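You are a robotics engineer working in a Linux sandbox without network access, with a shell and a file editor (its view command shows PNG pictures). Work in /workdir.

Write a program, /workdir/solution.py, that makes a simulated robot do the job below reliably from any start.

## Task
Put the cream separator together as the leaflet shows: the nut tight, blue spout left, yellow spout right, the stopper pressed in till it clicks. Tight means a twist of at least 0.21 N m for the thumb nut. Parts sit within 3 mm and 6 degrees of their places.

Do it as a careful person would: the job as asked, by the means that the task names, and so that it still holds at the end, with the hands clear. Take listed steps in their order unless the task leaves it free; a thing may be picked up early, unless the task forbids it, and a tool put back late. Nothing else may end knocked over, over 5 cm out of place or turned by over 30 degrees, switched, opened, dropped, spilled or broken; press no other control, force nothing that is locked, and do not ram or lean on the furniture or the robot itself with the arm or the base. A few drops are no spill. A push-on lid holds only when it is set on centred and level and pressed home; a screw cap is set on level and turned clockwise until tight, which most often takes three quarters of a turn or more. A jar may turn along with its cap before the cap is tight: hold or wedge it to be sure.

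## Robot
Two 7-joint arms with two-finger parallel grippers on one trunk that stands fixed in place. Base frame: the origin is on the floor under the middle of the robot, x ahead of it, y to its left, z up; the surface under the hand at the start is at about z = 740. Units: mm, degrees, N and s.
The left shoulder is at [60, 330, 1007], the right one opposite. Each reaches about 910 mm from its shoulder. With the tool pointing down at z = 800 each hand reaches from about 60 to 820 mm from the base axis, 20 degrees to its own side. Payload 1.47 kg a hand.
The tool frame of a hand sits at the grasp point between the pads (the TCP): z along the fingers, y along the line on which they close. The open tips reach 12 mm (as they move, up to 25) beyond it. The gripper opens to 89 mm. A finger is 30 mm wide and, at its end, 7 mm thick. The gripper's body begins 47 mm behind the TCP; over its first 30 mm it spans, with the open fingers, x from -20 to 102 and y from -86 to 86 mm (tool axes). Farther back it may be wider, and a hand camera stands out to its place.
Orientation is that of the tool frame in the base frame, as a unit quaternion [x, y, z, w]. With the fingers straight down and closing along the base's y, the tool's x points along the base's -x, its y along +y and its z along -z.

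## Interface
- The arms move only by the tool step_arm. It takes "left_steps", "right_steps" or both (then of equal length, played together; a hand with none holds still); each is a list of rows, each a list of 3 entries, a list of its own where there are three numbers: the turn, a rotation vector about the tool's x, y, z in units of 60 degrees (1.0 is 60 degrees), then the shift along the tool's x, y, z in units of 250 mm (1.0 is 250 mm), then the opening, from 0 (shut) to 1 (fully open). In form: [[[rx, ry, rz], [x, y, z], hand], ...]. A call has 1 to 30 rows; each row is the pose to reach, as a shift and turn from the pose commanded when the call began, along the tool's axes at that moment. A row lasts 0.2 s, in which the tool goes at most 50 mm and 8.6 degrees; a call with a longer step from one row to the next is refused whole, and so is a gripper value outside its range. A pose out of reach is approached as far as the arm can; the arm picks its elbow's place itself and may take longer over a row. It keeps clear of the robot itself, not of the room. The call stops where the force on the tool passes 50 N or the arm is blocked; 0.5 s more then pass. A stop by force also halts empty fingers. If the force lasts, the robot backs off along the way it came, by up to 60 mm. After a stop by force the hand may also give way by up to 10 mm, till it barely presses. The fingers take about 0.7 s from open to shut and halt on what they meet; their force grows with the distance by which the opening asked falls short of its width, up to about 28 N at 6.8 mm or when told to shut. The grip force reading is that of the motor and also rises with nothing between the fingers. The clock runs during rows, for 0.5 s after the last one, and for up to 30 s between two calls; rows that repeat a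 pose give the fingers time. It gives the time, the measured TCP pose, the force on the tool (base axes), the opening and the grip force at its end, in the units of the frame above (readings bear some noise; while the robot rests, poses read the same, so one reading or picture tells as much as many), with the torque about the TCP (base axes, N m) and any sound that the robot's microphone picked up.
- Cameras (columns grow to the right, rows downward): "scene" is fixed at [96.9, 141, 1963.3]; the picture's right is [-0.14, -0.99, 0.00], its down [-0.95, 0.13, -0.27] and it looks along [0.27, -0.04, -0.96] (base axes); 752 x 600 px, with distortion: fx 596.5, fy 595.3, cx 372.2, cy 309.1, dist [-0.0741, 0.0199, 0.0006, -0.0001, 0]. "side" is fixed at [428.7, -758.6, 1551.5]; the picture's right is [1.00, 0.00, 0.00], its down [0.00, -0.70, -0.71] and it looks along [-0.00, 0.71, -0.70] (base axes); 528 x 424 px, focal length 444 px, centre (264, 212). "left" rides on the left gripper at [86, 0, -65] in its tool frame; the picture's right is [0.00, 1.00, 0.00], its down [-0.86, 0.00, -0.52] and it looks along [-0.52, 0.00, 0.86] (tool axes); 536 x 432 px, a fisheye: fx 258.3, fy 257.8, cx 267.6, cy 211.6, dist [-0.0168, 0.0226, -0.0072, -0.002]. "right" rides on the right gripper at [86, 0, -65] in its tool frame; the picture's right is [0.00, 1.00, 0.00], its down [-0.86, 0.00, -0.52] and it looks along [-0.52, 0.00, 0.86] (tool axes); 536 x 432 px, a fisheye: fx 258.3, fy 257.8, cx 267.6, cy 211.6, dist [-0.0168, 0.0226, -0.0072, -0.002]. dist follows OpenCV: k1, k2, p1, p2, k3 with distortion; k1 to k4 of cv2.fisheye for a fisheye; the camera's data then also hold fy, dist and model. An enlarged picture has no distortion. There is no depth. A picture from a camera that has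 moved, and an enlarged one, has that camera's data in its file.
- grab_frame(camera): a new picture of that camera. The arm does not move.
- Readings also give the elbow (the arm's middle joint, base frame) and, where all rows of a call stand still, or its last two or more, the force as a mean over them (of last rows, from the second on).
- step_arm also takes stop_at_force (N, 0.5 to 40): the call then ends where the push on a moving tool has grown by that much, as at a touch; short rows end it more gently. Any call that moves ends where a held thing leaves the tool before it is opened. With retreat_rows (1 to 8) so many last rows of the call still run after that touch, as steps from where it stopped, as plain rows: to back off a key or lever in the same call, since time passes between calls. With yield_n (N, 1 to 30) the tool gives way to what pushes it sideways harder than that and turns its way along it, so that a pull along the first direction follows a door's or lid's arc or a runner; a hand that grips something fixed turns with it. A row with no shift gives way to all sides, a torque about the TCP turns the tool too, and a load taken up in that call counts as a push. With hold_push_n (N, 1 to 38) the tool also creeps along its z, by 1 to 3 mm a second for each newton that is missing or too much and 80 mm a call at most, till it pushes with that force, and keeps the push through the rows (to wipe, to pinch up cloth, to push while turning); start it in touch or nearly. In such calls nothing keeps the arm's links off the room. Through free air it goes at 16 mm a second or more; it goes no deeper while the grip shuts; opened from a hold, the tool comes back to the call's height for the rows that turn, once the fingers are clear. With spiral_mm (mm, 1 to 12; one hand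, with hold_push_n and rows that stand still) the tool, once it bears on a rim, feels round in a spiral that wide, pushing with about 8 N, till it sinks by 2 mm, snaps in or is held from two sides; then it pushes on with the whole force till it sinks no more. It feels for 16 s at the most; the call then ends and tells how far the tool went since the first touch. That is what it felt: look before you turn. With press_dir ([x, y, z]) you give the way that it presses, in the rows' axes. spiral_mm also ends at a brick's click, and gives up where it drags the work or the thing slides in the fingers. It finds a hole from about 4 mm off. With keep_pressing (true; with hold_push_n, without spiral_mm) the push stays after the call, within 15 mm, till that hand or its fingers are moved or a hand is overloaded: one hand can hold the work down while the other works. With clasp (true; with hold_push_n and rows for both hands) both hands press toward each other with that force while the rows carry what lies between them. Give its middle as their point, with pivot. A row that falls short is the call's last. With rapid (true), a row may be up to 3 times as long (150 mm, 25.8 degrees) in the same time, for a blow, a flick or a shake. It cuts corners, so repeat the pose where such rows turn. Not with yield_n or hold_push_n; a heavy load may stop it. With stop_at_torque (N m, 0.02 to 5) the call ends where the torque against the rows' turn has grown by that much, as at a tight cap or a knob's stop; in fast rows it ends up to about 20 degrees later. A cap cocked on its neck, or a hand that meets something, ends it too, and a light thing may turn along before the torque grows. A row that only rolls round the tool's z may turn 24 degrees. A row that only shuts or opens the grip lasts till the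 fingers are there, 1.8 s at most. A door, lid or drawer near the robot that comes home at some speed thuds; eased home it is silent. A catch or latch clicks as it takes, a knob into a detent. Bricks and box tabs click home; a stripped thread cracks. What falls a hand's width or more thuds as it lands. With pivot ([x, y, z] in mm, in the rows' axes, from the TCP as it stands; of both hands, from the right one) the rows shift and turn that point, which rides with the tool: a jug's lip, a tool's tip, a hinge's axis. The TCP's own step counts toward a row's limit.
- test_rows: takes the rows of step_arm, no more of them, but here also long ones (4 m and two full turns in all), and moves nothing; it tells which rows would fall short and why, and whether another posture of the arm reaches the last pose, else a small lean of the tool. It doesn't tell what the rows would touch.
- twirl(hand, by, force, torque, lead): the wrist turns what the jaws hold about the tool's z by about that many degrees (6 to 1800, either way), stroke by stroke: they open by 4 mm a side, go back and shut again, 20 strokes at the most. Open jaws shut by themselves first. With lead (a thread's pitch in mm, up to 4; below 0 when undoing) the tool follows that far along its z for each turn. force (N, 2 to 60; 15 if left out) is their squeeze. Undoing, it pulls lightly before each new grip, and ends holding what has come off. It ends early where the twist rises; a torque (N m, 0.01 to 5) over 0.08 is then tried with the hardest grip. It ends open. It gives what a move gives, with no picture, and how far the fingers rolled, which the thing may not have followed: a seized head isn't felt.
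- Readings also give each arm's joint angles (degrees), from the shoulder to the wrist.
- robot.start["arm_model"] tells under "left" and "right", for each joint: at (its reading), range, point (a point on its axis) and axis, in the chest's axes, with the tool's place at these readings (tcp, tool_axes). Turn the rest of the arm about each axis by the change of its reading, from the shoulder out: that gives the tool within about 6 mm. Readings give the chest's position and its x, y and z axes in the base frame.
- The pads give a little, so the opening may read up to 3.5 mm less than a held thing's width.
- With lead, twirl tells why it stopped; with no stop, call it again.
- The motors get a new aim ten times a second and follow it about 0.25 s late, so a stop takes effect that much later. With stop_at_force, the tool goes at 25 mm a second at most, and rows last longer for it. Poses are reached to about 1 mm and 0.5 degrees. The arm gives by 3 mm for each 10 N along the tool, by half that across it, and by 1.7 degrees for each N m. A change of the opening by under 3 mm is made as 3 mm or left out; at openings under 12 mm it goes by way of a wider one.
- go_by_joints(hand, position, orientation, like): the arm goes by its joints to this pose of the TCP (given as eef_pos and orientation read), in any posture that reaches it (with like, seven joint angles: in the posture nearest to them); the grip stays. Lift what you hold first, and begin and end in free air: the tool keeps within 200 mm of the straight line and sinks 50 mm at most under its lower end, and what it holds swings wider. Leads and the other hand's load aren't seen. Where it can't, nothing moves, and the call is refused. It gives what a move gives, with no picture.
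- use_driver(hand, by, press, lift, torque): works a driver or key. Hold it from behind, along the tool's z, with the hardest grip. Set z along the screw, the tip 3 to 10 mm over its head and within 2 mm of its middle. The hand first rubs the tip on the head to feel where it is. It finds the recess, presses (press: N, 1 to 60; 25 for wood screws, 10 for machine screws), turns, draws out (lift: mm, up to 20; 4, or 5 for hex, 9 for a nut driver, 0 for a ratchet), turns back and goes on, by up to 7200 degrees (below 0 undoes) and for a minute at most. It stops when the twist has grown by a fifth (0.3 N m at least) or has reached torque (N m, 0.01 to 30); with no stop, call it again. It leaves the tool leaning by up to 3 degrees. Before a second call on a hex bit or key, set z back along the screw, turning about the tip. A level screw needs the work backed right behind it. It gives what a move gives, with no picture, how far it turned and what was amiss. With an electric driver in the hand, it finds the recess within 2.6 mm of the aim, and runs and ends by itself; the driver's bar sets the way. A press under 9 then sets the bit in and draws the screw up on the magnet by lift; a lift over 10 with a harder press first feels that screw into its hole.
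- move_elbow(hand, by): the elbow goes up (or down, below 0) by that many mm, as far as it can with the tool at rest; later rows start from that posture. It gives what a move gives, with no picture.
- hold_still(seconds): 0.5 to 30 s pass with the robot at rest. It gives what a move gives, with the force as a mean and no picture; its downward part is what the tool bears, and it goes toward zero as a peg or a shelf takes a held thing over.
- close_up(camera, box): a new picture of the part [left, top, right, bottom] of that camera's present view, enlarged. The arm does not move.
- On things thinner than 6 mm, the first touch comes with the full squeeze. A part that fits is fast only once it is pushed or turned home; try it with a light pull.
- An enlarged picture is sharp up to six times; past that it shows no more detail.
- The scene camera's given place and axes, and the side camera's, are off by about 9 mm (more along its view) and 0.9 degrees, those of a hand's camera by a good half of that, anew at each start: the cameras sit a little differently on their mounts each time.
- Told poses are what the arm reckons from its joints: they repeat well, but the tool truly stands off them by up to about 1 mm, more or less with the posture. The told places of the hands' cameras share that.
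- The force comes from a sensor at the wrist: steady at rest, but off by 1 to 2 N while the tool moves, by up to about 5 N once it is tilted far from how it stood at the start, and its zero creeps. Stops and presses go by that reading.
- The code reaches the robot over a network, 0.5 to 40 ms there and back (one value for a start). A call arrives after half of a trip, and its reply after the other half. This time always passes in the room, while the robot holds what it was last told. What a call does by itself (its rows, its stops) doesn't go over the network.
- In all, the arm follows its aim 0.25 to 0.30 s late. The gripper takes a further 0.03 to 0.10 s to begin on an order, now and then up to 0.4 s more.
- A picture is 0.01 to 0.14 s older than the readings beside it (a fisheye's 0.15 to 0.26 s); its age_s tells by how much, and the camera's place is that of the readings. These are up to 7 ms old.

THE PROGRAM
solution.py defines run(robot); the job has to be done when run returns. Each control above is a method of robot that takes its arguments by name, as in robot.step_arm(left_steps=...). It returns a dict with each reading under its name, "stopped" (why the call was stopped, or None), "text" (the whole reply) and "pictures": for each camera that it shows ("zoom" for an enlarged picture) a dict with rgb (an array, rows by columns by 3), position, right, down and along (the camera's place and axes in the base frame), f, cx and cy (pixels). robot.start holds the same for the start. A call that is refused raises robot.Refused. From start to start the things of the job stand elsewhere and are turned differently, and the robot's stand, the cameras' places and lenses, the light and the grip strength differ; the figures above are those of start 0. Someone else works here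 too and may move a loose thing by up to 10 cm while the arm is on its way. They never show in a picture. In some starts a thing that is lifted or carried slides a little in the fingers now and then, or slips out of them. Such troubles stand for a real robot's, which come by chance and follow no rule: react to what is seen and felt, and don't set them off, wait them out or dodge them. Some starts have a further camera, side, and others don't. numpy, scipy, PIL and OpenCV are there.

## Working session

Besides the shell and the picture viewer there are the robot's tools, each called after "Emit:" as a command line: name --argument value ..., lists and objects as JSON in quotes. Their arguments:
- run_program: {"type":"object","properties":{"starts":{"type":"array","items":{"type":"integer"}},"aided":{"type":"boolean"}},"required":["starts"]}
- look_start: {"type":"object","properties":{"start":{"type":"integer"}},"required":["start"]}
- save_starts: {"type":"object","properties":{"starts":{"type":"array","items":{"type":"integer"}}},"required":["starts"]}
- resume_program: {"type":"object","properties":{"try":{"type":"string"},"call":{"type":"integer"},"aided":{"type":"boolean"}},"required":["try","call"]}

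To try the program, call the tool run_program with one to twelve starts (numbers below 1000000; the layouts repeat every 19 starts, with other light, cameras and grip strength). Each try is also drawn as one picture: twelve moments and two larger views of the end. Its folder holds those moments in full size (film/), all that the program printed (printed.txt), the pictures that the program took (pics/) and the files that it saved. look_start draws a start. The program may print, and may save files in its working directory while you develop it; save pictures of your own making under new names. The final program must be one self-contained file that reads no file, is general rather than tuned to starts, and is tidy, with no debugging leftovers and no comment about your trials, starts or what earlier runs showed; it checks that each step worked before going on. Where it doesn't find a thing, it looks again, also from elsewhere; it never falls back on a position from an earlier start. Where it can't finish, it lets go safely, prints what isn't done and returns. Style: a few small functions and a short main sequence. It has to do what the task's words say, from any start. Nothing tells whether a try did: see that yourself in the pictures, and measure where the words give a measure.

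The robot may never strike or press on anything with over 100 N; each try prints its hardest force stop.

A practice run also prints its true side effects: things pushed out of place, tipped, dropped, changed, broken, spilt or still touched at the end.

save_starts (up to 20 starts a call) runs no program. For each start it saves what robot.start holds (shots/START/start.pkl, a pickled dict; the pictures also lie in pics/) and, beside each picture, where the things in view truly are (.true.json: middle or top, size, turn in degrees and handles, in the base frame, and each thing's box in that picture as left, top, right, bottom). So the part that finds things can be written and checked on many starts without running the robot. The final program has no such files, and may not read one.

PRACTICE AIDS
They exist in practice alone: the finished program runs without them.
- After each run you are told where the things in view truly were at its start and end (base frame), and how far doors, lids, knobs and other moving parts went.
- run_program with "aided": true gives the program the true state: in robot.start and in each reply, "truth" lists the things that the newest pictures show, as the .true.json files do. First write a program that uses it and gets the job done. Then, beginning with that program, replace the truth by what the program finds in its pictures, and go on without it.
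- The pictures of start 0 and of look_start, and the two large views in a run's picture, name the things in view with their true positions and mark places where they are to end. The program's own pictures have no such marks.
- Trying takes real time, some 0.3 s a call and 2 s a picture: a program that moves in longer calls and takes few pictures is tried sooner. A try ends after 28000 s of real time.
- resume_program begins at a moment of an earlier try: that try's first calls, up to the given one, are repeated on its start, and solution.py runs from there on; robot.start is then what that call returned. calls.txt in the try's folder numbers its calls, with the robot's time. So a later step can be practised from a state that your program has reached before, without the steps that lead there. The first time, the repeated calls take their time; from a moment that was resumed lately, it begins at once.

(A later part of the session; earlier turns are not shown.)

```bash
cd /workdir && cat src/10_geom.py src/20_shapes.py src/30_vision.py
```

```text
"""Puts the cream separator together with two arms and their hand cameras.

Lengths are in mm, angles in degrees and poses are 4 x 4 matrices. A part's own
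frame lies in the middle of its underside, with z along its axis.
"""
from contextlib import suppress
from dataclasses import dataclass
from itertools import combinations, product

import cv2
import numpy as np
from scipy.optimize import least_squares
from scipy.spatial import cKDTree
from scipy.spatial.transform import Rotation

TABLE = 740.0
HIGH = 1070.0  # a hand at this height clears everything on the table


class Trouble(Exception):
    """A step did not go as planned."""


# ---------------------------------------------------------------- geometry

def shift(x=0.0, y=0.0, z=0.0):
    pose = np.eye(4)
    pose[:3, 3] = x, y, z
    return pose


def turn(x=0.0, y=0.0, z=0.0):
    return motion([0, 0, 0, x, y, z])


def motion(values):
    """The poses for rows of (shift, rotation vector)."""
    values = np.array(values, float)
    poses = np.tile(np.eye(4), values.shape[:-1] + (1, 1))
    poses[..., :3, :3] = Rotation.from_rotvec(values[..., 3:], degrees=True).as_matrix()
    poses[..., :3, 3] = values[..., :3]
    return poses


def between(start, end):
    """The (shift, rotation vector) from one pose to another, in the axes of the first."""
    step = np.linalg.inv(start) @ end
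    return np.r_[step[:3, 3], Rotation.from_matrix(step[:3, :3]).as_rotvec(degrees=True)]


def moved(pose, points):
    return np.asarray(points, float) @ pose[:3, :3].T + pose[:3, 3]


def downward(yaw, tilt=0.0):
    """Fingers down, the camera on the side `yaw`; a positive tilt raises the camera."""
    return turn(z=yaw) @ turn(y=-tilt) @ turn(x=180)


def slant(pose):
    """The shortest turn that takes fingers pointing down to those of this pose."""
    across = np.cross(pose[:3, 2], (0, 0, 1))
    return across * (180 - lean(pose)) / (np.linalg.norm(across) + 1e-9)


def heading(vector):
    return np.degrees(np.arctan2(vector[1], vector[0]))


def wrap(angle):
    return (angle + 180) % 360 - 180


def lean(pose):
    return np.degrees(np.arccos(np.clip(pose[2, 2], -1, 1)))


def apart(a, b):
    """The level distance between two poses."""
    return np.linalg.norm(a[:2, 3] - b[:2, 3])


# ------------------------------------------------------------------ shapes

def circle(radius, height, count):
    """Points on a level circle, and its direction at each."""
    angle = np.arange(count) * 2 * np.pi / count
    x, y = np.cos(angle), np.sin(angle)
    return np.c_[radius * x, radius * y, np.full(count, height), -y, x, np.zeros(count)]


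def line(start, end, spacing):
    """Points on a straight line, and its direction at each."""
    way = np.subtract(end, start)
    length = np.linalg.norm(way)
    along = np.arange(spacing / 2, length, spacing)[:, None] / length
    return np.c_[start + along * way, np.ones_like(along) * way / length]


def box(low, high, spacing=5.0):
    """Points on the faces of a box."""
    ticks = [np.linspace(a, b, 1 + int(np.ceil((b - a) / spacing))) for a, b in zip(low, high)]
    points = np.array(list(product(*ticks)))
    return points[((points == low) | (points == high)).any(axis=1)]


class Shape:
    """A turned solid, given by the (radius, height) corners of its section.

    `outlines` are further edges, as level rectangles (x0, x1, y0, y1, z), `extras` are
    points on further solid pieces, `colours` are (colour, points, whether they have it),
    and `rests` are the tilts at which it can lie when it has tipped over.
    """

    def __init__(self, section, outlines=(), extras=(), colours=(), rests=()):
        self.section, self.colours, self.rests = np.array(section, float), colours, rests
        self.radius, self.height = self.section.max(axis=0)
        self.spacing = 0.8 + self.radius / 20
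        self.sides = list(zip(self.section, np.roll(self.section, -1, axis=0)))
        self.lines = [line((*a, z), (*b, z), self.spacing) for x0, x1, y0, y1, z in outlines
                      for a in ((x0, y0), (x1, y1)) for b in ((x0, y1), (x1, y0))]
        self.solid = np.zeros((int(5 * self.height) + 10, int(5 * self.radius) + 10), np.uint8)
        cv2.fillPoly(self.solid, [np.round(5 * self.section).astype(np.int32)], 1)
        rings = [circle(r, h, 2 + int(2 * r))[:, :3] for a, b in self.sides
                 for r, h in np.linspace(a, b, 2 + int(np.linalg.norm(b - a) / 4))[1:]]
        self.skin = np.vstack([*rings, *extras])
        self.length = 2 * np.pi * self.section[:, 0].sum() + self.spacing * sum(map(len, self.lines))
        self.tipped = [turn(z=yaw) @ turn(y=tilt) @ shift(z=-self.height / 2) for tilt in rests
                       for yaw in range(0, 360, 30 if tilt < 180 else 360)]

    def on_table(self, poses):
        """The poses, each raised as far as the shape would reach into the table."""
        cosine, (radius, height) = poses[:, 2, 2:3], self.section.T
        lowest = (height * cosine - radius * np.sqrt(np.abs(1 - cosine ** 2))).min(axis=1)
        poses[:, 2, 3] = np.maximum(poses[:, 2, 3], TABLE - lowest)
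        return poses

    def resting(self, pose):
        """The pose, moved up or down until the shape rests on the table."""
        return self.on_table(np.array([shift(z=TABLE - pose[2, 3]) @ pose]))[0]

    def edges(self, eye):
        """The points, with directions, on the edges that are seen from `eye`."""
        found = [circle(r, h, int(2 * np.pi * (r + 6) / self.spacing))
                 for r, h in self.section if r > 0]
        for (r0, h0), (r1, h1) in self.sides:
            across = (r0 * (h1 - h0) + (r1 - r0) * (eye[2] - h0))
            if abs(h1 - h0) > 3 and abs(across) < abs(h1 - h0) * np.hypot(*eye[:2]) and r0 + r1:
                graze = np.arccos(across / ((h1 - h0) * np.hypot(*eye[:2])))
                for angle in np.arctan2(eye[1], eye[0]) + np.array([graze, -graze]):
                    out = np.array([np.cos(angle), np.sin(angle)])
                    found.append(line((*r0 * out, h0), (*r1 * out, h1), self.spacing))
        found = np.vstack(found + self.lines)
        rays = eye - found[:, :3]
        rays /= np.linalg.norm(rays, axis=1, keepdims=True)
        probes = found[:, None, :3] + rays[:, None] * np.arange(1, 2 * self.radius + self.height, 0.7)[:, None]
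        cells = 5 * np.dstack([np.hypot(probes[..., 0], probes[..., 1]), probes[..., 2]])
        core = cv2.erode(self.solid, np.ones((3, 3)))
        hidden = cv2.remap(core, cells.astype(np.float32), None, cv2.INTER_NEAREST).any(axis=1)
        return found[~hidden]


def finger_length(width):
    """How far the finger tips reach beyond the TCP at this opening."""
    return np.sqrt(55.0 ** 2 - (width / 2 - 8.9) ** 2) - 30.0


def finger_outline(width):
    """The edges of both finger tips that the hand's camera sees, in the tool's frame."""
    y, z = width / 2 + 0.4, finger_length(width) - 1
    corners = np.array([(15, y + 7, z - 14), (15, y + 7, z), (15, y, z), (-15, y, z), (-15, y, z - 25)])
    return np.vstack([line(*corners[k:k + 2] * (1, side, 1), 0.7) for k in range(4) for side in (1, -1)])


def lipped(height, floor):
    """The section of a pan whose lip takes the next pan."""
    lip = [(49.7, -7), (54.1, -7), (54.1, 0), (52.7, 0), (51, -3), (51, -6), (47.7, -6)]
    return [(49.7, 1.5), *[(r, height + h) for r, h in lip], *floor]


def stripes(aside, heights):
    return np.array(list(product([0], (-aside, aside), heights)))


def spout(height):
    gutter = [(47.7, 3), (35.5, 3), (35.5, 18), (33.6, 18), (33.6, 0)]
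    tube = box((55, -TUBE_WIDTH / 2, 7), (TUBE_END, TUBE_WIDTH / 2, 33))
    return Shape(lipped(height, gutter), extras=[tube], rests=[84])


TUBE_END, TUBE_WIDTH = 119, 16
FOOT = Shape([(6.6, 0), (29, 0), (29, 10), (24.3, 10), (24.3, 17.5), (10.5, 26.1), (10.5, 30),
              (6.6, 30)], rests=[138, 180])
RING = Shape([(25, 0), (29, 0), (29, 8), (25, 8)],
             colours=[("red", circle(27, 8, 40), True), ("red", circle(15, 4, 20), False)])
CONE = Shape([(0, 0), (23.5, 1), (10.5, 10.3), (10.5, 17.5), (6.6, 17.5), (6.7, 10)],
             rests=[129, 180])
HOOD = Shape([(0, 0), (29, 0), (29, 33), (13, 51), (13, 56), (6.6, 56), (6.7, 49.5), (0, 20)],
             rests=[87, 125, 180])
NUT = Shape([(5.3, 1.2), (11, 0), (11, 3.8), (14.8, 3.8), (14, 15), (5.3, 15)], rests=[90, 180],
            colours=[("brass", circle(10, 13, 20), True), ("brass", circle(24, 8, 20), False)])
BLUE, YELLOW = spout(51), spout(48)
CHAMBER = Shape(lipped(42, [(47.7, 12), (24, 12), (24, 16), (21.4, 16), (21.4, 12), (0, 0)]),
                rests=[83])
FLOAT = Shape([(0, 0), (19.9, 2), (19.7, 11.8), (7, 13), (6.8, 21.8), (0, 21.8)],
              rests=[92, 143, 180])
TANK = Shape([(6, 0), (49.7, 1.5), (49.7, 11), (69.5, 26), (72, 75), (67.8, 75), (66.6, 27),
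              (48.4, 12), (11, 12), (11, 24), (8, 24), (6.4, 21)], rests=[87])
STOPPER = Shape([(0, 0), (3.5, 0), (4.7, 2.5), (4.7, 11.3), (8.6, 11.3), (8.6, 14.5), (2.8, 15),
                 (2.8, 60.8), (8.7, 60.8), (10.8, 63), (10.8, 80.6), (8.2, 82.7), (0, 82.7)],
                colours=[("brass", stripes(1.5, range(2, 56, 2)), True),
                         ("brass", stripes(8, range(20, 52, 2)), False),
                         ("black", stripes(6, range(64, 81, 2)), True),
                         ("black", stripes(17, range(64, 81, 2)), False)], rests=[88])
HELD_STOPPER = Shape(STOPPER.section, colours=STOPPER.colours[:3])  # between black fingers
BLOCK = Shape([(0, 22), (6.2, 22)], [(-30, 30, -30, 30, 22)], [box((-30, -30, 0), (30, 30, 22), 3)])
BASE = Shape([(0, 12), (55.8, 44), (56, 56), (52.8, 56), (51, 54), (51, 50), (12, 50), (12, 53),
              (6, 54), (6, 122), (5, 124.5), (5, 140), (3.9, 141.1), (0, 141.1)],
             [(-66, 138, -84, 84, 12), (-60, -46.5, 46.5, 80.5, 12),
              (-60, -46.5, -80.5, -46.5, 12)],
             [box((-66, -84, 0), (138, 84, 12), 4), box((0, -30, 12), (132, 30, 42)),
              box((98, -68, 40), (122, 15, 60)), box((98, -68, 60), (122, -44, 96))])
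LEAFLET = np.array([(0.42 * z, y, z) for y in range(-210, 211, 6) for z in range(0, 270, 6)])


# ------------------------------------------------------------------ vision

def camera_pose(data):
    pose = shift(*data["position"])
    pose[:3, :3] = np.transpose([data["right"], data["down"], data["along"]])
    return pose


def blur(image, sigma):
    return cv2.GaussianBlur(image, (0, 0), sigma)


def edge_field(rgb):
    """For each pixel, how much of an edge it is, times the cosine and sine of twice its angle."""
    image = blur(np.sqrt(rgb.astype(np.float32) + 20), 0.8)
    slope = cv2.Scharr(image, -1, 0, 1) - 1j * cv2.Scharr(image, -1, 1, 0)
    doubled = (slope ** 2).sum(axis=2) / 1024
    strength = np.sqrt(np.abs(doubled)) + 1e-6
    doubled /= strength * (blur(strength, 3) + 0.06)
    field = np.dstack([doubled.real, doubled.imag]).astype(np.float32)
    return field - blur(field, 7)


def sample(image, pixels):
    return cv2.remap(image, pixels.astype(np.float32), None, cv2.INTER_LINEAR)


def blueness(rgb):
    red, green, blue = cv2.split(blur(rgb.astype(np.float32), 0.8) + 8)
    return np.log(blue / np.minimum(red, green))


def ramp(values, low, high):
    return np.clip((values - low) / (high - low), 0, 1).astype(np.float32)


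class Picture:
    """An enlarged picture from a hand camera."""

    def __init__(self, data, arm):
        self.rgb, self.arm = data["rgb"], arm
        self.lens = np.array([[data["f"], 0, data["cx"] - 0.5], [0, data["f"], data["cy"] - 0.5],
                              [0, 0, 1]])
        self.camera = arm.pose @ arm.mount
        self.window = np.linalg.inv(self.camera) @ camera_pose(data)
        self.blueness = blueness(self.rgb)
        field = edge_field(self.rgb)
        self.fields = blur(field, 2.5), blur(field, 1.2), field

    @property
    def pose(self):
        return self.camera @ self.arm.mount_error @ self.window

    def pixels(self, points, poses=np.eye(4)):
        """Where the points of a thing show, for one or many poses of it."""
        matrix = (self.lens @ (np.linalg.inv(self.pose) @ poses)[..., :3, :]).astype(np.float32)
        rays = matrix.reshape(-1, 4) @ np.c_[points, np.ones(len(points))].astype(np.float32).T
        depth = np.maximum(rays[2::3], 1e-3)
        return cv2.merge([rays[0::3] / depth, rays[1::3] / depth])

    def points(self, pixels, height=TABLE):
        """Where pixels lie on a level plane."""
        pose = self.pose
        rays = np.c_[pixels, np.ones(len(pixels))] @ (pose[:3, :3] @ np.linalg.inv(self.lens)).T
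        return pose[:3, 3] + rays * (height - pose[2, 3]) / rays[:, 2:]

    def shows(self, points):
        pixels = self.pixels(points)[0]
        return ((pixels > 2) & (pixels < np.array(self.rgb.shape[1::-1]) - 3)).all(axis=1)

    def plan(self, corner, size, step, height=TABLE):
        """A level plane as seen from straight above; columns run along x and rows along y."""
        plane = np.array([[step, 0, corner[0]], [0, step, corner[1]], [0, 0, height], [0, 0, 1]])
        matrix = self.lens @ np.linalg.inv(self.pose)[:3] @ plane
        return cv2.warpPerspective(self.rgb, matrix, (size, size), borderMode=cv2.BORDER_REPLICATE,
                                   flags=cv2.INTER_LINEAR | cv2.WARP_INVERSE_MAP)

    def extent(self, size):
        """The corner, size and step of a plan that covers this picture."""
        middle = self.points([self.lens[:2, 2]])[0]
        half = 1.2 * np.linalg.norm(middle - self.pose[:3, 3]) * self.lens[0, 2] / self.lens[0, 0]
        return middle[:2] - half, size, 2 * half / size

    def tint(self):
        """How much bluer (above 0) or yellower than the table each pixel is."""
        return self.blueness - self.arm.wood

    def paint(self, colour):
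        """How clearly, from 0 to 1, each pixel has this colour."""
        red, green, _ = cv2.split(self.rgb.astype(np.float32))
        if colour == "black":
            return ramp(np.maximum(red, green), 80, 45)
        if colour == "red":
            return ramp(red / (green + 8), 1.5, 2.0)
        if colour == "brass":
            return ramp(self.tint(), -0.1, -0.45)
        return ramp(self.tint(), 0.12, 0.22) * ramp(green, 70, 100)

    def keep_changes(self, earlier):
        """Wipes out the edges of whatever looks the same in an earlier picture from this place."""
        v, u = np.indices(self.rgb.shape[:2])
        pixels = earlier.pixels(self.points(np.c_[u.ravel(), v.ravel()])).reshape(*u.shape, 2)
        change = np.log((blur(self.rgb, 1.5) + 20.0) / (sample(blur(earlier.rgb, 1.5), pixels) + 20.0))
        new = ramp(np.abs(change - np.median(change, axis=(0, 1))).max(axis=2), 0.08, 0.2)
        new = cv2.dilate(cv2.erode(new, np.ones((5, 5))), np.ones((17, 17)))
        self.fields = [field * new[..., None] for field in self.fields]

    def agreement(self, edges, poses, level):
        """How well each edge point, at each pose, lies along an edge of this picture."""
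        pixels = self.pixels(edges[:, :3], poses)
        x, y = cv2.split(self.pixels(edges[:, :3] + edges[:, 3:], poses) - pixels)
        cosine, sine = cv2.split(sample(self.fields[level], pixels))
        return (cosine * (x * x - y * y) + 2 * sine * x * y) / (x * x + y * y + 1e-6)


def grain(picture):
    """Marks on the table top: their places, pixels and descriptions."""
    corner, size, step = picture.extent(700)
    plan = cv2.cvtColor(picture.plan(corner, size, step), cv2.COLOR_RGB2GRAY)
    sift = cv2.SIFT_create(2500, contrastThreshold=0.008, enable_precise_upscale=True)
    marks, descriptions = sift.detectAndCompute(plan, None)
    places = np.array([(*corner + step * np.array(mark.pt), TABLE) for mark in marks])
    inside = picture.shows(places)
    return places[inside], picture.pixels(places[inside])[0], descriptions[inside]


def calibrate(arm, pictures):
    """Finds how the camera sits on its mount, from its own fingers and these views of the table."""
    fingers, outline, pairs = arm.snap(arm.pose[:3, 3], 75), finger_outline(arm.width), []
    for (one, a), (other, b) in combinations([(p, grain(p)) for p in pictures], 2):
        same = [(m.queryIdx, m.trainIdx) for m, rival in cv2.BFMatcher().knnMatch(a[2], b[2], k=2)
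                if m.distance < 0.75 * rival.distance
                and np.linalg.norm(a[0][m.queryIdx] - b[0][m.trainIdx]) < 35]
        if len(same) > 12:
            first, second = np.transpose(same)
            pairs.append((one, a[1][first], other, b[1][second]))

    def misfit(error):
        arm.mount_error = motion(error)
        return np.concatenate([(p.points(a) - q.points(b))[:, :2].ravel() for p, a, q, b in pairs]
                              + [error / (20, 20, 20, 2, 2, 2)])

    error = np.zeros(6)
    for tolerance in (5.0, 1.5, 0.5):
        error = least_squares(misfit, error, loss="cauchy", f_scale=tolerance).x
    for within in (5, 2):
        seen, _ = search(lambda poses, level: fingers.agreement(outline, poses, level).mean(axis=1),
                         arm.pose, (within, within, within, 0, 0, 0))
        dbg('fingers', between(arm.pose, seen)[:3], round(_, 2), arm.width)  # DEV
        error[:3] += (arm.pose - seen)[:3, 3] @ fingers.camera[:3, :3]
        error[3:] = least_squares(lambda angles: misfit(np.r_[error[:3], angles]), error[3:],
                                  loss="cauchy").x
    arm.mount_error = motion(error)
    arm.wood = np.median(np.hstack([sample(p.blueness, a[None]) for p, a, _, _ in pairs]))


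def search(score, pose, spread, pivot=None, tries=1500, settle=np.asarray):
    """The pose with the best score within `spread` (shifts and turns, in the pivot's frame)."""
    pivot = shift(*pose[:3, 3]) if pivot is None else pivot
    random = np.random.default_rng(0)
    guesses = random.uniform(-1, 1, (tries, 6)) * random.uniform(0.3, 1, (tries, 1)) ** 0.3
    guesses[0] = 0
    stride = 1.5 * tries ** (-1 / np.count_nonzero(spread))
    for level, keep in zip((0, 0, 1, 1, 1, 2, 2, 2, 2, 2), (40, 30, 20, 20, 15, 12, 10, 8, 8, 1)):
        poses = settle(pivot @ motion(guesses * spread) @ np.linalg.inv(pivot) @ pose)
        scores = np.hstack([score(poses[k:k + 300], level) for k in range(0, len(poses), 300)])
        best = guesses[np.argsort(-scores)[:keep]]
        a, b, c = best[random.integers(keep, size=(3, tries // 5))]
        bred = a + random.uniform(0, 0.8, (len(a), 1)) * (b - c) * (random.random((len(a), 1)) < 0.5)
        bred += random.normal(0, stride, a.shape) * random.random((len(a), 1))
        guesses, stride = np.clip(np.vstack([best, bred]), -1, 1), 0.7 * stride
    return poses[scores.argmax()], scores.max()


def fit(shape, pictures, pose, spread, pivot=None, tries=1500):
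    """The pose at which a shape's edges lie best on those of the pictures, and how well."""
    views = []
    for picture in pictures:
        edges = shape.edges(moved(np.linalg.inv(pose), picture.pose[:3, 3]))
        inside = picture.shows(moved(pose, edges[:, :3]))
        if inside.mean() > 0.6:
            views.append((picture, edges[inside], [picture.paint(c) for c, _, _ in shape.colours]))
    if not views:
        return pose, 0.0

    def score(poses, level):
        total = 0
        for picture, edges, paints in views:
            total += picture.agreement(edges, poses, level).mean(axis=1)
            facing = poses @ turn(z=heading(moved(np.linalg.inv(pose), picture.pose[:3, 3])))
            for paint, (_, points, wanted) in zip(paints, shape.colours):
                share = sample(paint, picture.pixels(points[:, :3], facing)).mean(axis=1)
                total += 0.5 * (share - 0.3 if wanted else -share)
        return total / len(views)

    return search(score, pose, spread, pivot, tries, shape.on_table)


def refit(shape, pictures, pose, usual, utmost, pivot=None):
    """Like fit, but goes beyond the usual spread only where that is clearly better."""
    near = fit(shape, pictures, pose, usual, pivot, 2000)
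    far = fit(shape, pictures, pose, utmost, pivot, 8000)
    far = fit(shape, pictures, far[0], np.multiply(utmost, 0.3), pivot, 3000)
    return far if far[1] > 1.12 * near[1] else near
```

```bash
cd /workdir && cat src/40_find.py src/50_arm.py
```

```text
# ---------------------------------------------------------- finding things

SURE = 12.0  # the evidence from which a thing counts as seen


@dataclass(eq=False)
class Thing:
    shape: Shape
    pose: np.ndarray
    score: float
    name: str = ""

    @property
    def middle(self):
        return moved(self.pose, (0, 0, self.shape.height / 2))

    @property
    def lying(self):
        return lean(self.pose) > 55

    @property
    def evidence(self):
        """The score, weighted so that long outlines count for more than short ones."""
        return self.score * np.sqrt(self.shape.length)

    @property
    def skin(self):
        return moved(self.pose, self.shape.skin)


def summits(votes, count, floor):
    """The (column, row) of the highest local maxima."""
    rows, columns = np.nonzero((votes >= cv2.dilate(votes, np.ones((15, 15)))) & (votes > floor))
    return np.c_[columns, rows][np.argsort(-votes[rows, columns])[:count]]


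def find_resting(shape, pictures, count, turned=0.0, attitude=np.eye(4)):
    """The likeliest places of a shape that rests on the table in about this attitude."""
    rims, rest, guesses = Shape(shape.section), shape.resting(attitude), []
    for picture in pictures:
        v, u = np.mgrid[:picture.rgb.shape[0]:2, :picture.rgb.shape[1]:2]
        votes, tiles = np.zeros(u.shape, np.float32), u // 110 * 10 + v // 110
        poses = np.tile(rest, (*u.shape, 1, 1))
        poses[..., :2, 3] += picture.points(np.c_[u.ravel(), v.ravel()])[:, :2].reshape(*u.shape, 2)
        for tile in (tiles == number for number in np.unique(tiles)):
            edges = rims.edges(moved(np.linalg.inv(poses[tile].mean(axis=0)), picture.pose[:3, 3]))
            edges = edges[::1 + len(edges) // 150]
            votes[tile] = picture.agreement(edges, poses[tile], 1).mean(axis=1)
        for column, row in summits(votes, count, 0.13):
            if all(apart(poses[row, column], other) > 3 for other in guesses):
                guesses.append(poses[row, column])
    return [Thing(shape, *fit(shape, pictures, guess, (5, 5, 0, 0, 0, turned),
                              tries=1200 if turned else 150)) for guess in guesses]


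def find_tipped(shape, pictures):
    """The likeliest poses of a part that leans on something or has tipped over."""
    leaning = [turn(z=yaw) @ turn(y=tilt) for tilt in (16, 38) for yaw in range(0, 360, 30)]
    return [thing for attitude in leaning + shape.tipped
            for thing in find_resting(shape, pictures, 2, 18, attitude)]


def study(thing, pictures):
    """Finds out from close pictures how a thing rests, which may be otherwise than it seemed."""
    shape, middle = thing.shape, shift(*thing.middle)
    thing.pose, thing.score = refit(shape, pictures, thing.pose, (5, 5, 0, 0, 0, 6 * thing.lying),
                                    (10, 10, 16, 22, 22, 10 * thing.lying), middle)
    bar = 1.12 * thing.score
    for attitude in shape.tipped:
        guess = shape.resting(middle @ attitude)
        pose, score = fit(shape, pictures, guess, (9, 9, 0, 0, 0, 18), middle, 600)
        if score > bar:
            thing.pose, thing.score, bar = pose, score, score
    find_tube(thing, pictures)


def refind(thing, pictures, within):
    """The thing as the pictures show it, so near to where it stood or lay."""
    spread = within, within, 0, 0, 0, 8 * thing.lying
    return Thing(thing.shape, *fit(thing.shape, pictures, thing.pose, spread, shift(*thing.middle)))


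def find_stopper(pictures):
    """The likeliest poses of the stopper, lying or standing, with its knob on a dark spot."""
    found = []
    for picture in pictures:
        scale = picture.lens[0, 0] / (picture.pose[2, 3] - TABLE)
        dark, guesses = picture.paint("black"), []
        for spot in summits(blur(dark, 5 * scale) - blur(dark, 14 * scale), 8, 0.2):
            for height, poses in ((82.5, [np.eye(4)]),
                                  (11, [turn(z=yaw) @ turn(y=88) for yaw in range(0, 360, 30)])):
                knob = shift(*picture.points([spot], TABLE + height)[0])
                guesses += [fit(STOPPER, [picture], knob @ pose @ shift(z=-72), (4, 4, 0, 0, 0, 18),
                                knob, 400) for pose in poses]
        for pose, _ in sorted(guesses, key=lambda guess: -guess[1])[:2]:
            found.append(refind(Thing(STOPPER, pose, 0), pictures, 5))
    return sorted(found, key=lambda thing: -thing.score)[:1]


def tint(pictures, points):
    """How much bluer (above 0) or yellower than the table the points look from most above."""
    values = np.zeros(len(points))
    for picture in sorted(pictures, key=lambda p: -apart(p.pose, shift(*points.mean(axis=0)))):
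        values = np.where(picture.shows(points), sample(picture.tint(), picture.pixels(points))[0],
                          values)
    return values


def find_tube(thing, pictures):
    """Turns a spout's pose so that x runs along its tube; tells whether that has its colour."""
    if thing.shape not in (BLUE, YELLOW):
        return True
    fan = np.vstack([circle(r, thing.shape.height - 18 - 0.15 * r, 360) for r in range(70, 116, 5)])
    colour = tint(pictures, moved(thing.pose, fan[:, :3])) * (1 if thing.shape is BLUE else -1)
    around = ramp(colour, 0.45, 0.75).reshape(-1, 360).mean(axis=0)
    yaw = np.argmax(sum(np.roll(around, k) * (10 - abs(k)) for k in range(-9, 10)))
    thing.pose = thing.pose @ turn(z=yaw * (around[yaw] > 0.25))
    return around[yaw] > 0.4


def find_leaflet(pictures, base):
    """The pose of the middle of the leaflet's front edge, which stands behind the base."""
    def border(inset):
        return np.vstack([line((0.45 * inset, -210, inset), (0.45 * inset, 210, inset), 4)]
                         + [line((0, y, 0), (54, y, 120), 4) for y in (inset - 210, 210 - inset)])

    inner, outer = (np.vstack([border(side * inset)[:, :3] for inset in (3, 7, 15, 40)])
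                    for side in (1, -1))
    papers = [(picture, picture.paint("white") - 0.5) for picture in pictures]

    def score(poses, _):
        return sum(sample(paper, p.pixels(inner, poses)).mean(axis=1)
                   - sample(paper, p.pixels(outer, poses)).mean(axis=1) for p, paper in papers)

    return search(score, base @ shift(300, 250), (130, 250, 0, 0, 0, 25), tries=4000)[0]


NAMES = {FOOT: "bowl foot", RING: "rubber ring", CONE: "steel cone", HOOD: "bowl hood",
         NUT: "thumb nut", BLUE: "blue spout", YELLOW: "yellow spout", CHAMBER: "float chamber",
         FLOAT: "milk float", TANK: "milk tank", STOPPER: "tank stopper", BLOCK: "tap block"}


def identify(thing, pictures):
    """Names a thing, by its colour where the shape does not tell."""
    thing.name = NAMES[thing.shape]
    thing.score *= find_tube(thing, pictures)
    if thing.shape is CONE:
        skirt = moved(thing.pose, circle(17, 5.5, 40)[:, :3])
        if np.median(tint(pictures, skirt)) < -0.2:
            thing.name = "brass cone"


def find_things(pictures, shapes):
    """All loose things of these shapes in the pictures."""
    found = find_stopper(pictures) if STOPPER in shapes else []
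    for shape in (shape for shape in shapes if shape is not STOPPER):
        found += find_resting(shape, pictures, 8 if shape in (CONE, BLOCK) else 4,
                              45 * (shape is BLOCK))
    for thing in found:
        if thing.evidence > SURE:
            identify(thing, pictures)
    return distinct(found)


def distinct(found, least=SURE):
    """The well-founded finds, the best first; where two claim one place, the better one wins."""
    things = []
    for thing in sorted(found, key=lambda thing: -thing.evidence):
        if thing.evidence > least and not any(overlap(thing, other) for other in things):
            things.append(thing)
    return things


def overlap(one, other, share=0.9):
    gap = np.linalg.norm((one.middle - other.middle)[:2])
    return gap < share * (one.shape.radius + other.shape.radius)


# -------------------------------------------------------------------- arms

def raised(pose, height):
    """The pose, lifted to a height unless it is above that already."""
    return shift(z=max(0.0, height - pose[2, 3])) @ pose


class Arm:
    def __init__(self, robot, side):
        self.robot, self.side = robot, side
        self.sign = 1 if side == "left" else -1
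        self.shoulder = np.array([60.0, 330.0 * self.sign, 1007.0])
        self.home = shift(300, self.shoulder[1], HIGH) @ downward(0)
        self.partner = None  # the other arm
        self.load = None  # the thing in the fingers
        self.grasp = None  # the hand's pose in that thing's frame
        self.taken_at = None  # the hand's pose for putting that thing back
        self.heard_snap = self.fell_short = False
        self.read(robot.hold_still(seconds=0.5))
        self.opening = self.width
        self.lens = robot.grab_frame(camera=side)["pictures"][side]
        self.mount = np.linalg.inv(self.pose) @ camera_pose(self.lens)
        self.mount_error = np.eye(4)
        self.wood = None  # the blueness of the table in this hand's camera
        self.base = None  # the separator's base as this arm measures it

    def read(self, reply):
        self.pose = shift(*reply[self.side + "_eef_pos"])
        self.pose[:3, :3] = Rotation.from_quat(reply[self.side + "_orientation"]).as_matrix()
        self.width = reply[self.side + "_width"]
        self.joints, self.elbow = reply[self.side + "_joint angles"], reply[self.side + "_elbow"]
        self.heard_snap |= "snap" in str(reply.get("heard"))
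        if self.load:
            self.load.pose = self.pose @ np.linalg.inv(self.grasp)
            if "left the tool" in str(reply["stopped"]) or self.width < 1:
                self.load.pose[2, 3], self.load = TABLE, None
                raise Trouble("it slipped out of the fingers")
        return reply["stopped"]

    def bearing(self, pose):
        """The direction in which the arm points at this pose."""
        return heading(moved(pose, (0, 0, -247)) - self.shoulder)

    def twist(self, pose):
        """About how far the last joint is from its middle at this pose."""
        return wrap(heading((turn(*-slant(pose)) @ pose)[:3, 0]) - self.bearing(pose))

    def wrist(self, pose):
        inward = moved(np.linalg.inv(pose), self.shoulder)[:2]
        return moved(pose, (*76 * inward / np.linalg.norm(inward), -247))

    def span(self, pose):
        return np.linalg.norm(self.wrist(pose) - self.shoulder)

    def forearm(self, pose):
        """Points along the forearm, which rises toward the elbow unless the arm is stretched."""
        elbow = (self.wrist(pose) + self.shoulder + (0, 0, max(0, 630 - self.span(pose)))) / 2
        return np.linspace(self.wrist(pose), elbow, 10)

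    def bend(self, pose):
        """How near to straight the wrist comes while the fingers tilt from down to this pose."""
        out, span = self.wrist(pose) - self.shoulder, self.span(pose)
        dip = np.arccos(min(1, (351 ** 2 - 298 ** 2 + span ** 2) / (702 * span))) - np.arcsin(out[2] / span)
        forearm = (turn(z=heading(out)) @ turn(y=np.degrees(dip) + 13))[:3, 0]
        fingers = -Rotation.from_rotvec(np.linspace(0, slant(pose), 7), degrees=True).as_matrix()[..., 2]
        return np.degrees(np.arccos((fingers @ forearm).max()))

    def strain(self, pose):
        """A cost that grows as the arm is stretched, folded or twisted toward its limits."""
        return (np.interp(self.bend(pose), (12, 28), (15, 0))
                + np.interp(self.span(pose), (130, 190, 260, 600, 635, 650), (60, 8, 0, 0, 4, 100))
                + np.interp(apart(pose, shift(*self.shoulder)), (150, 170, 200), (100, 10, 0))
                + np.interp(abs(self.twist(pose)), (0, 110, 150, 175), (0, 1, 6, 100)))

    def trespass(self, point):
        """A cost for how near a point lies to the side where the other arm waits."""
        return np.interp(self.sign * (point[1] - self.partner.home[1, 3]), (160, 225), (100, 0))

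    def lifted(self, pose, height):
        """The pose at a height, leant toward the shoulder as far as the arm's reach demands."""
        if pose[2, 3] >= height:
            return pose
        across = np.cross(pose[:3, 3] - self.shoulder, (0, 0, 1))
        leant = [shift(*pose[:2, 3], height) @ turn(*angle * across / np.linalg.norm(across))
                 @ shift(*-pose[:3, 3]) @ pose for angle in range(0, 41, 2)]
        return min(leant, key=lambda option: max(635, self.span(option)))

    def path(self, start, goal, stride=40.0, swing=7.5):
        """Poses on a straight line to the goal, turning the way that the wrist allows."""
        wrist = self.sign * self.joints[6] if start is self.pose else 0.0
        yaw = wrist + wrap(self.twist(start) - wrist) + self.bearing(start)
        spin = self.twist(goal) + self.bearing(goal) - yaw
        way, tip = goal[:3, 3] - start[:3, 3], slant(goal) - slant(start)
        count = 1 + int(max(np.linalg.norm(way) / stride, (np.linalg.norm(tip) + abs(spin)) / swing))
        return [shift(*start[:3, 3] + s * way) @ turn(*slant(start) + s * tip)
                @ downward(yaw + s * spin) for s in np.arange(1, count + 1) / count]

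    def rows(self, poses):
        steps = [between(self.pose, pose) for pose in poses]
        for before, step in zip(steps, steps[1:]):
            if np.linalg.norm(step[3:] - before[3:]) > 180:  # goes on past half a turn
                step[3:] *= 1 - 360 / np.linalg.norm(step[3:])
        return {self.side + "_steps": [[(s[3:] / 60).tolist(), (s[:3] / 250).tolist(),
                                        min(1.0, self.opening / 89)] for s in steps]}

    def play(self, poses, **options):
        return self.read(self.robot.step_arm(**self.rows(poses), **options))

    def reaches(self, *stations):
        """Whether the arm can go through all these poses in turn."""
        poses = [pose for start, goal in zip((self.pose, *stations), stations)
                 for pose in self.path(start, goal, 300, 60)]
        try:
            self.fell_short = "fall short" in self.robot.test_rows(**self.rows(poses))["text"]
        except self.robot.Refused:
            return False
        return not self.fell_short

    def move(self, goal, stride=40.0):
        """Goes through free air to a pose."""
        for _ in range(6):
            stopped = self.play(self.path(self.pose, goal, stride)[:22])
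            if np.abs(between(self.pose, goal)).max() < 2:
                return
            if stopped:
                raise Trouble(stopped)
        self.fell_short = True
        raise Trouble(f"the {self.side} arm fell short of a pose")

    def lift_elbow(self):
        """Brings the elbow back up if it has drifted to the side."""
        aside = moved(turn(z=-self.bearing(self.pose)), self.elbow - self.shoulder)[1]
        if abs(aside) > 90 and abs(self.joints[2]) < 90:
            before = self.joints  # DEV
            self.read(self.robot.move_elbow(hand=self.side, by=300))
            dbg('elbow', self.side, round(aside), np.round(before), np.round(self.joints))  # DEV

    def unwind(self):
        """Takes up the arm's easiest posture, far from the joints' limits, a little higher up."""
        pose, self.fell_short = shift(z=50) @ self.pose, False
        easy = [-self.sign * self.bearing(pose), 0, 0, 100, 0, 70, self.sign * self.twist(pose)]
        before = self.joints  # DEV
        self.read(self.robot.go_by_joints(
            hand=self.side, position=pose[:3, 3].tolist(), like=np.array(easy).tolist(),
            orientation=Rotation.from_matrix(pose[:3, :3]).as_quat().tolist()))
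        dbg('unwind', self.side, np.round(before), np.round(self.joints))  # DEV

    def rise(self, height):
        if self.pose[2, 3] < height - 3:
            self.move(self.lifted(self.pose, height), 20)

    def travel(self, goal, height):
        """Goes up to a height, across, and down to the goal."""
        self.rise(height)
        self.move(self.lifted(goal, height))
        if not self.load:
            self.lift_elbow()
        if goal[2, 3] < height:
            self.move(goal, 25)

    def feel(self, goal, force):
        """Goes slowly to a pose until something resists; gives the distance left."""
        self.play(self.path(self.pose, goal, 10), stop_at_force=force)
        return np.linalg.norm(goal[:3, 3] - self.pose[:3, 3])

    def push(self, force, rows, **options):
        """Presses straight down for so many rows."""
        self.play([self.pose] * rows, hold_push_n=force, press_dir=(-self.pose[2, :3]).tolist(),
                  **options)

    def jaws(self, opening):
        self.opening, self.load = opening, None
        self.play([self.pose])

    def seize(self, thing, width):
        """Shuts the fingers on a thing of about this width."""
        self.grasp, self.taken_at = np.linalg.inv(thing.pose) @ self.pose, self.pose
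        self.jaws(0)
        if not max(1, width - 4) < self.width < width + 3:
            raise Trouble(f"the fingers shut to {self.width} mm and not to {width} mm")
        self.load = thing

    def above(self, point, twist=0.0):
        """The pose with the fingers straight down at a point."""
        return shift(*point) @ downward(heading(point - self.shoulder) + twist)

    def over(self, x, y, height, twist=0.0):
        """The pose that puts the camera over a point, with a free view straight down."""
        hand = downward(heading((x, y, 0) - self.shoulder) + twist, 16)
        return shift(*(x, y) - (hand @ self.mount)[:2, 3], height) @ hand

    def snap(self, point, radius):
        """An enlarged picture of the surroundings of a point."""
        self.read(self.robot.hold_still(seconds=0.5))
        ray = moved(np.linalg.inv(self.pose @ self.mount @ self.mount_error), point)
        aside, size = np.hypot(*ray[:2]) + 1e-6, np.array(self.lens["rgb"].shape[1::-1])
        middle = ray[:2] / aside * np.arctan2(aside, ray[2]) * self.lens["f"]
        half = int(np.clip(self.lens["f"] * np.arctan(radius / np.linalg.norm(ray)), 45, 200))
        u, v = np.clip(middle + (self.lens["cx"], self.lens["cy"]), half, size - 1 - half)
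        frame = [int(u) - half, int(v) - half, int(u) + half, int(v) + half]
        return Picture(self.robot.close_up(camera=self.side, box=frame)["pictures"]["zoom"], self)

    def portrait(self, shape, pose):
        """A close picture of a thing that is expected at this pose."""
        half = shape.height / 2
        return self.snap(moved(pose, (0, 0, half)), max(shape.radius, half) + 35)
```

```bash
cd /workdir && cat src/60_bench.py src/70_plan.py
```

```text
# --------------------------------------------------------------- the bench

class Bench:
    """Both arms, and what they have seen of the table."""

    def __init__(self, robot):
        self.arms = Arm(robot, "left"), Arm(robot, "right")
        self.arms[1].partner, self.arms[0].partner = self.arms
        self.active = self.base = self.leaflet = None
        self.loose, self.built = [], []
        self.attempt = 0  # how often the present step has gone wrong
        self.centre, self.first_views = None, []  # of the overviews

    @property
    def top(self):
        """The height of the separator as it stands now."""
        standing = set(self.built + self.loose) - {arm.load for arm in self.arms}
        return max([TABLE + BASE.height] + [thing.skin[:, 2].max() for thing in standing])

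    @property
    def clear(self):
        """The height at which an empty hand passes over the separator."""
        return self.top + 65

    def nearest(self, *poses):
        return min(self.arms, key=lambda arm: max(apart(shift(*arm.shoulder), p) for p in poses))

    def park(self, arm):
        if np.abs(between(arm.pose, arm.home)).max() > 10:
            arm.travel(arm.home, self.clear)

    def use(self, arm):
        """Gets the other arm out of this one's way."""
        self.park(arm.partner)
        self.active = arm
        return arm

    def first_reachable(self, options, stations):
        """The cheapest of the (cost, arm, ...) options whose stations the arm can go through."""
        for cost, arm, *choice in sorted(options, key=lambda option: option[0])[:60]:
            if cost < 100 and self.use(arm).reaches(*stations(*choice)):
                return (arm, *choice)
        raise Trouble("no hand can get there")

    def hover(self, arm, x, y, height, twist=0.0):
        """Brings a camera over a point, or as near to that as its arm gets with ease."""
        outward = (np.array([x, y]) - arm.shoulder[:2]) / apart(shift(x, y), shift(*arm.shoulder))
        poses = {d: arm.over(*(x, y) + d * outward, height, twist) for d in range(-300, 261, 20)}
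        options = [(arm.strain(pose) + abs(d) / 20, arm, pose) for d, pose in poses.items()]
        _, pose = self.first_reachable(options, lambda pose: [pose])
        arm.opening = 89
        arm.travel(pose, self.clear)
        return arm

    def view(self, arm, x, y, height, twist=0.0):
        return self.hover(arm, x, y, height, twist).snap((x, y, TABLE), 0.54 * (height + 87 - TABLE))

    def overview(self, arm):
        """Pictures of this arm's side of the table."""
        return [self.view(arm, *self.centre + (x, y * arm.sign), HIGH, twist * arm.sign)
                for x, y, twist in ((-80, 160, -70), (160, 160, 10), (160, 400, 0), (-80, 400, 70))]

    def find_base(self):
        for arm, x, y in product(self.arms, (480, 620, 340), (30, 250)):
            found = find_resting(BASE, [self.view(arm, x, y * arm.sign, HIGH, -50 * arm.sign)], 5, 30)
            if any(thing.score > 0.4 for thing in found):
                return max(found, key=lambda thing: thing.score).pose
        raise Trouble("the separator's base is nowhere to be seen")

    def survey(self, _):
        """Finds the base, calibrates both cameras on the table's grain and maps the table."""
        self.base = self.find_base()
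        self.centre, self.first_views = self.base[:2, 3], []
        for arm in self.arms:
            arm.home[1, 3] = arm.sign * max(330, arm.sign * self.base[1, 3] + 370)
        for arm in self.arms:
            wide = self.overview(arm)
            close = [self.view(arm, *self.base[:2, 3] + (0, 0.5 * twist), self.clear - 15, twist)
                     for twist in (100 * arm.sign, 0, -100 * arm.sign)]
            calibrate(arm, wide + close)
            arm.base, score = fit(BASE, close, self.base, (20, 20, 0, 0, 0, 3), tries=4000)
            if score < 0.4:
                raise Trouble(f"the {arm.side} camera's views of the base do not agree")
            self.first_views += wide
        self.base = self.arms[0].base
        self.leaflet = find_leaflet(self.first_views, self.base)
        self.note(self.first_views)
        dbg('survey', self)  # DEV

    def on_free_table(self, thing):
        x, y, _ = moved(np.linalg.inv(self.leaflet), thing.middle)
        return (not (x > 0 and abs(y) < 215) and apart(thing.pose, self.base) > 60
                and thing.middle[0] > self.base[0, 3] - 250)

    def enter(self, things, share=0.9):
        """Puts things on the map, in place of whatever was thought to be there."""
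        self.loose = things + [old for old in self.loose
                               if not any(overlap(old, new, share) for new in things)]

    def note(self, pictures, wanted=None):
        """Brings the map up to date with these pictures; gives the wanted things in them."""
        used = [thing.shape for thing in self.built]
        shapes = [shape for shape in NAMES if used.count(shape) < (4 if shape is CONE else 1)]
        seen = list(filter(self.on_free_table, find_things(pictures, shapes)))
        self.enter(seen)
        return [thing for thing in seen if thing.name == wanted]

    def finds(self, part):
        """What looks like a part: where it was last seen, then anywhere, then in any attitude."""
        known, near, wide = [thing for thing in self.loose if thing.name == part.name], [], []
        if known:
            last = max(known, key=lambda thing: thing.evidence)
            self.loose.remove(last)
            arm = self.nearest(last.pose, self.base)
            for dx, dy, twist in ((0, 0, 0), (60, -80, -50), (-60, 80, 50)):
                near.append(self.view(arm, *last.middle[:2] + (dx, dy), self.clear + 15, twist))
                yield from self.note(near[-1:], part.name)
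        for arm in self.arms:
            wide += self.overview(arm)
            yield from self.note(wide[-4:], part.name)
        for picture, earlier in zip(wide, self.first_views):
            picture.keep_changes(earlier)
        tipped = [thing for thing in find_tipped(part.shape, near + wide) if self.on_free_table(thing)
                  and all(thing.evidence > other.evidence
                          for other in self.loose if overlap(thing, other, 0.5))]
        yield from distinct(tipped, SURE - 4)[:4]

    def confirm(self, thing):
        """Looks at a find from two sides, which shows how it rests and whether it is real."""
        arm, middle = self.nearest(thing.pose, self.base), shift(*thing.middle)
        sides = moved(middle @ turn(z=heading((middle - self.base)[:2, 3])), [(0, -80, 0), (0, 80, 0)])
        before = thing.pose  # DEV
        study(thing, [self.hover(arm, x, y, self.clear + 15).portrait(thing.shape, thing.pose)
                      for x, y, _ in sides])
        dbg('confirm', thing, before, middle)  # DEV
        return thing.evidence > SURE and thing.score > 0.33

    def locate(self, part):
        for thing in self.finds(part):
            if self.confirm(thing):
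                if part.shape is not CONE:  # there is only one of its kind
                    self.loose = [other for other in self.loose if other.shape is not part.shape]
                thing.name = part.name
                self.enter([thing], 0.55)
                return thing
            self.loose = [other for other in self.loose if other is not thing]
        raise Trouble("it is nowhere to be seen")

    def obstacles(self, but, *further):
        clouds = [thing.skin for thing in [*self.loose, *self.built, *further] if thing is not but]
        tube = [but.skin[np.hypot(*but.shape.skin[:, :2].T) > but.shape.radius + 0.5]]
        return cKDTree(np.vstack(clouds + tube + [moved(self.base, BASE.skin),
                                                  moved(self.leaflet, LEAFLET)]))

    def open_spots(self, arm, thing, asides=(260,)):
        """Points of the table beside the separator where this arm has room, the best first."""
        obstacles, (x, y) = self.obstacles(thing), self.base[:2, 3]
        spots = [np.array([max(ahead, x - 160), y + side * aside, TABLE])
                 for ahead, aside, side in product((380, 440, 500), asides, (-1, 1))]
        return sorted(spots, key=lambda spot: arm.strain(arm.above(spot + (0, 0, 250)))
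                      + 2 * arm.trespass(spot) - min(120, obstacles.query(spot)[0]))


# ---------------------------------------------------------- choosing grips

@dataclass
class Grip:
    """How a part is held."""
    width: float  # of the part between the fingers
    height: float  # of the finger tips over the part's underside
    rise: float  # how much higher the tips of a tilted hand stay, times the sine of the tilt
    wall: float = 0.0  # the radius of the wall that is pinched, or 0 to grip across the axis
    tilts: tuple = (0, 8, -8, 15, -15, 22, -22, 33)
    play: float = 14.0  # how much wider than the part the fingers open

    def hand(self, yaw, tilt, side=1):
        """The hand's pose in the part's frame; a tilted hand moves on to keep its pads on it."""
        angle, most = np.radians(tilt), 15 if self.wall else 8
        lift = self.rise * abs(np.sin(angle))
        ahead = np.clip(lift / np.tan(angle), -most, most) if lift > 0 else 11 * np.tan(angle)
        return (turn(z=yaw) @ shift(ahead, side * self.wall, self.height + lift) @ downward(0, tilt)
                @ shift(z=-finger_length(self.width)))


GRIPS = {FOOT: Grip(48.6, 12, 13), RING: Grip(4.5, 1.8, 15, 26.5, (35,)), CONE: Grip(21, 11.5, 13),
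         HOOD: Grip(58, 14, 0), NUT: Grip(30, 3, 13), FLOAT: Grip(14, 13.7, 14),
         BLUE: Grip(9, 38, -12, 51, play=9), YELLOW: Grip(9, 31, 0, 50),
         CHAMBER: Grip(9, 25, 0, 50), TANK: Grip(4.5, 58, 0, 69), STOPPER: Grip(22, 65, 0)}
SHAFT, KNOB = [(33, 7), (38, 7), (43, 7)], [(72, 22), (79, 22)]  # from the stopper's tip, width
TURNS = [(-30, 60), (60, -30), (-12, 60), (42, -30), (0, 48), (30, -18)]  # tilts for righting
HEADROOM = 30.0  # how far over the separator a part is carried


def crowding(obstacles, width, play=Grip.play):
    """A function that gives a cost for how near the hand comes to anything at a pose."""
    half, tip = (width + play) / 2, finger_length(width)
    finger = np.vstack([box((-15, half, tip - 17), (15, half + 7, tip), 4),
                        box((-15, width / 2, -15), (15, half + 11, tip - 17), 6),
                        box((-18, width / 2, -47), (18, half + 22, -15), 10)])
    body = np.vstack([box((-22, -70, -80), (22, 70, -47), 12),
                      box((22, -20, -90), (104, 20, -47), 12),
                      *[circle(50, z, 20)[:, :3] for z in range(-320, -79, 16)]])
    points = np.vstack([finger, finger * (1, -1, 1), body])
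    margin = np.r_[np.zeros(2 * len(finger)), np.full(len(body), 8)]

    def cost(pose):
        hand = moved(pose, points)
        gap = (obstacles.query(hand, distance_upper_bound=30)[0] - margin).min()
        gap = min(gap, hand[margin > 0, 2].min() - TABLE - 8)
        outboard = np.abs(hand[:, 1]).max() - max(abs(pose[1, 3]) + 75, 480)
        return np.interp(gap, (1, 3.5, 6, 10, 20), (100, 30, 8, 2, 0)) + max(0, outboard) / 4

    return cost


def awkwardness(arm, obstacles, low, high):
    """A cost for the arm's going down from one pose to another among these obstacles."""
    gap = obstacles.query(arm.forearm(low), distance_upper_bound=110)[0].min()
    return (max(arm.strain(low), arm.strain(high)) + np.interp(gap, (60, 75, 110), (100, 15, 0))
            + max(arm.trespass(low[:3, 3]), arm.trespass(arm.wrist(low))))


def choose_grip(bench, thing, seat):
    """An arm, its pose in the part's frame, and how the part is turned on its seat."""
    grip, obstacles, options = GRIPS[thing.shape], bench.obstacles(thing), []
    crowded = crowding(obstacles, grip.width, grip.play)
    yaws = np.arange(0, 360, 15)
    lifts = [raised(pose, bench.top + HEADROOM) for pose in (thing.pose, seat)]
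    for tilt, side in product(grip.tilts, (1, -1) if grip.wall else (1,)):
        hands = [grip.hand(yaw, tilt, side) for yaw in yaws]
        cramped = [np.array([crowded(pose @ hand) for hand in hands])
                   for pose in (thing.pose, shift(z=15) @ seat)]
        for arm in bench.arms:
            take, put = (np.array([awkwardness(arm, obstacles, low @ hand, high @ hand)
                                   for hand in hands]) for low, high in zip((thing.pose, seat), lifts))
            take += cramped[0] + abs(tilt) / 4 + 2 * (arm is not bench.nearest(thing.pose, seat))
            put += (cramped[1] - cramped[1].min()) / 4
            for k, hand in enumerate(hands):
                m = k if thing.shape in (BLUE, YELLOW) else put.argmin()
                options.append((take[k] + put[m], arm, hand, turn(z=yaws[m] - yaws[k])))
    return bench.first_reachable(options, lambda hand, spin: [
        pose @ hand for pose in (lifts[0], thing.pose, lifts[0], lifts[1] @ spin, seat @ spin)])


def pinch(point, yaw, tilt, width):
    """The pose for taking a point just over the table between the finger tips."""
    sine, cosine = abs(np.sin(np.radians(tilt))), np.cos(np.radians(tilt))
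    return (raised(shift(*point), TABLE + 1.5 + 15 * sine + 6 * cosine) @ downward(yaw, tilt)
            @ shift(z=6 - finger_length(width)))


def unfinished(shape, tilt):
    """A cost for letting a part go at a tilt: it should drop upright, or else stay as it is."""
    topples = heading((shape.height, 2.5 * shape.radius))
    upright = np.interp(tilt / topples, (-0.45, 0, 0.3, 0.9, 1), (15, 0, 6, 10, 70))
    return min(upright, *[10 + rest / 10 + 1.3 * abs(tilt - rest) for rest in shape.rests])


def choose_turn(bench, thing, turns):
    """An arm, and its poses before and after giving a tipped part about a quarter turn back."""
    shape, obstacles, options = thing.shape, bench.obstacles(thing), []
    width, (radii, heights) = 2 * shape.radius, shape.section.T
    waist = moved(thing.pose, (0, 0, heights[radii > shape.radius - 0.5].mean()))
    crowded, around = crowding(obstacles, width), range(0, 360, 30)

    def cost(hand):
        return crowded(hand) + awkwardness(arm, obstacles, hand, raised(hand, bench.clear))

    for arm, (before, after) in product(bench.arms, turns):
        spots = bench.open_spots(arm, thing, (190, 260, 330, 400))[:5]
        spot, facing = min(product(spots, around), key=lambda place: cost(pinch(*place, after, width))
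                           + cost(pinch(*place, before or -30, width)) / 3)  # for a further turn
        put = pinch(spot, facing, after, width)
        further = (unfinished(shape, lean(thing.pose) - abs(after - before))
                   + max(before, 0) / 4 + 20 * (before == after))
        for yaw in around if lean(thing.pose) > 165 else [heading(thing.pose[:3, 2])]:
            take = pinch(waist, yaw + 180 * (before > after), before, width)
            options.append((cost(take) + cost(put) + further, arm, take, put))
    return bench.first_reachable(options, lambda take, put: [
        raised(hand, height) for hand in (take, put) for height in (bench.clear, 0, bench.clear)])


def lying_grips(bench, stopper, obstacles, holds):
    """The (cost, arm, pose, width) of each way to take the lying stopper."""
    to_tip = heading(-stopper.pose[:3, 2])
    for arm, (along, width), about, tilt in product(bench.arms, holds, (0, 180), GRIPS[STOPPER].tilts):
        x, y, z = moved(stopper.pose, (0, 0, along))
        z = max(z - 6, TABLE + 2 + 15 * abs(np.sin(np.radians(tilt))))
        hand = shift(x, y, z) @ downward(to_tip + about, tilt) @ shift(z=-finger_length(width))
        over_knob = max(0, (-tilt if about else tilt) - 10)  # where the other hand will come
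        cost = (crowding(obstacles, width)(hand) + abs(tilt) / 4 + (along - 33) / 5 + 2 * over_knob
                + awkwardness(arm, obstacles, hand, raised(hand, TABLE + 100)))
        yield cost, arm, hand, width


def choose_lying_grip(bench, stopper, holds):
    """An arm, its pose in the frame of the lying stopper, and the width that it grips."""
    options = lying_grips(bench, stopper, bench.obstacles(stopper), holds)
    arm, hand, width = bench.first_reachable(options, lambda hand, _: [raised(hand, TABLE + 100), hand])
    dbg('plan', arm, hand)  # DEV
    return arm, np.linalg.inv(stopper.pose) @ hand, width
```

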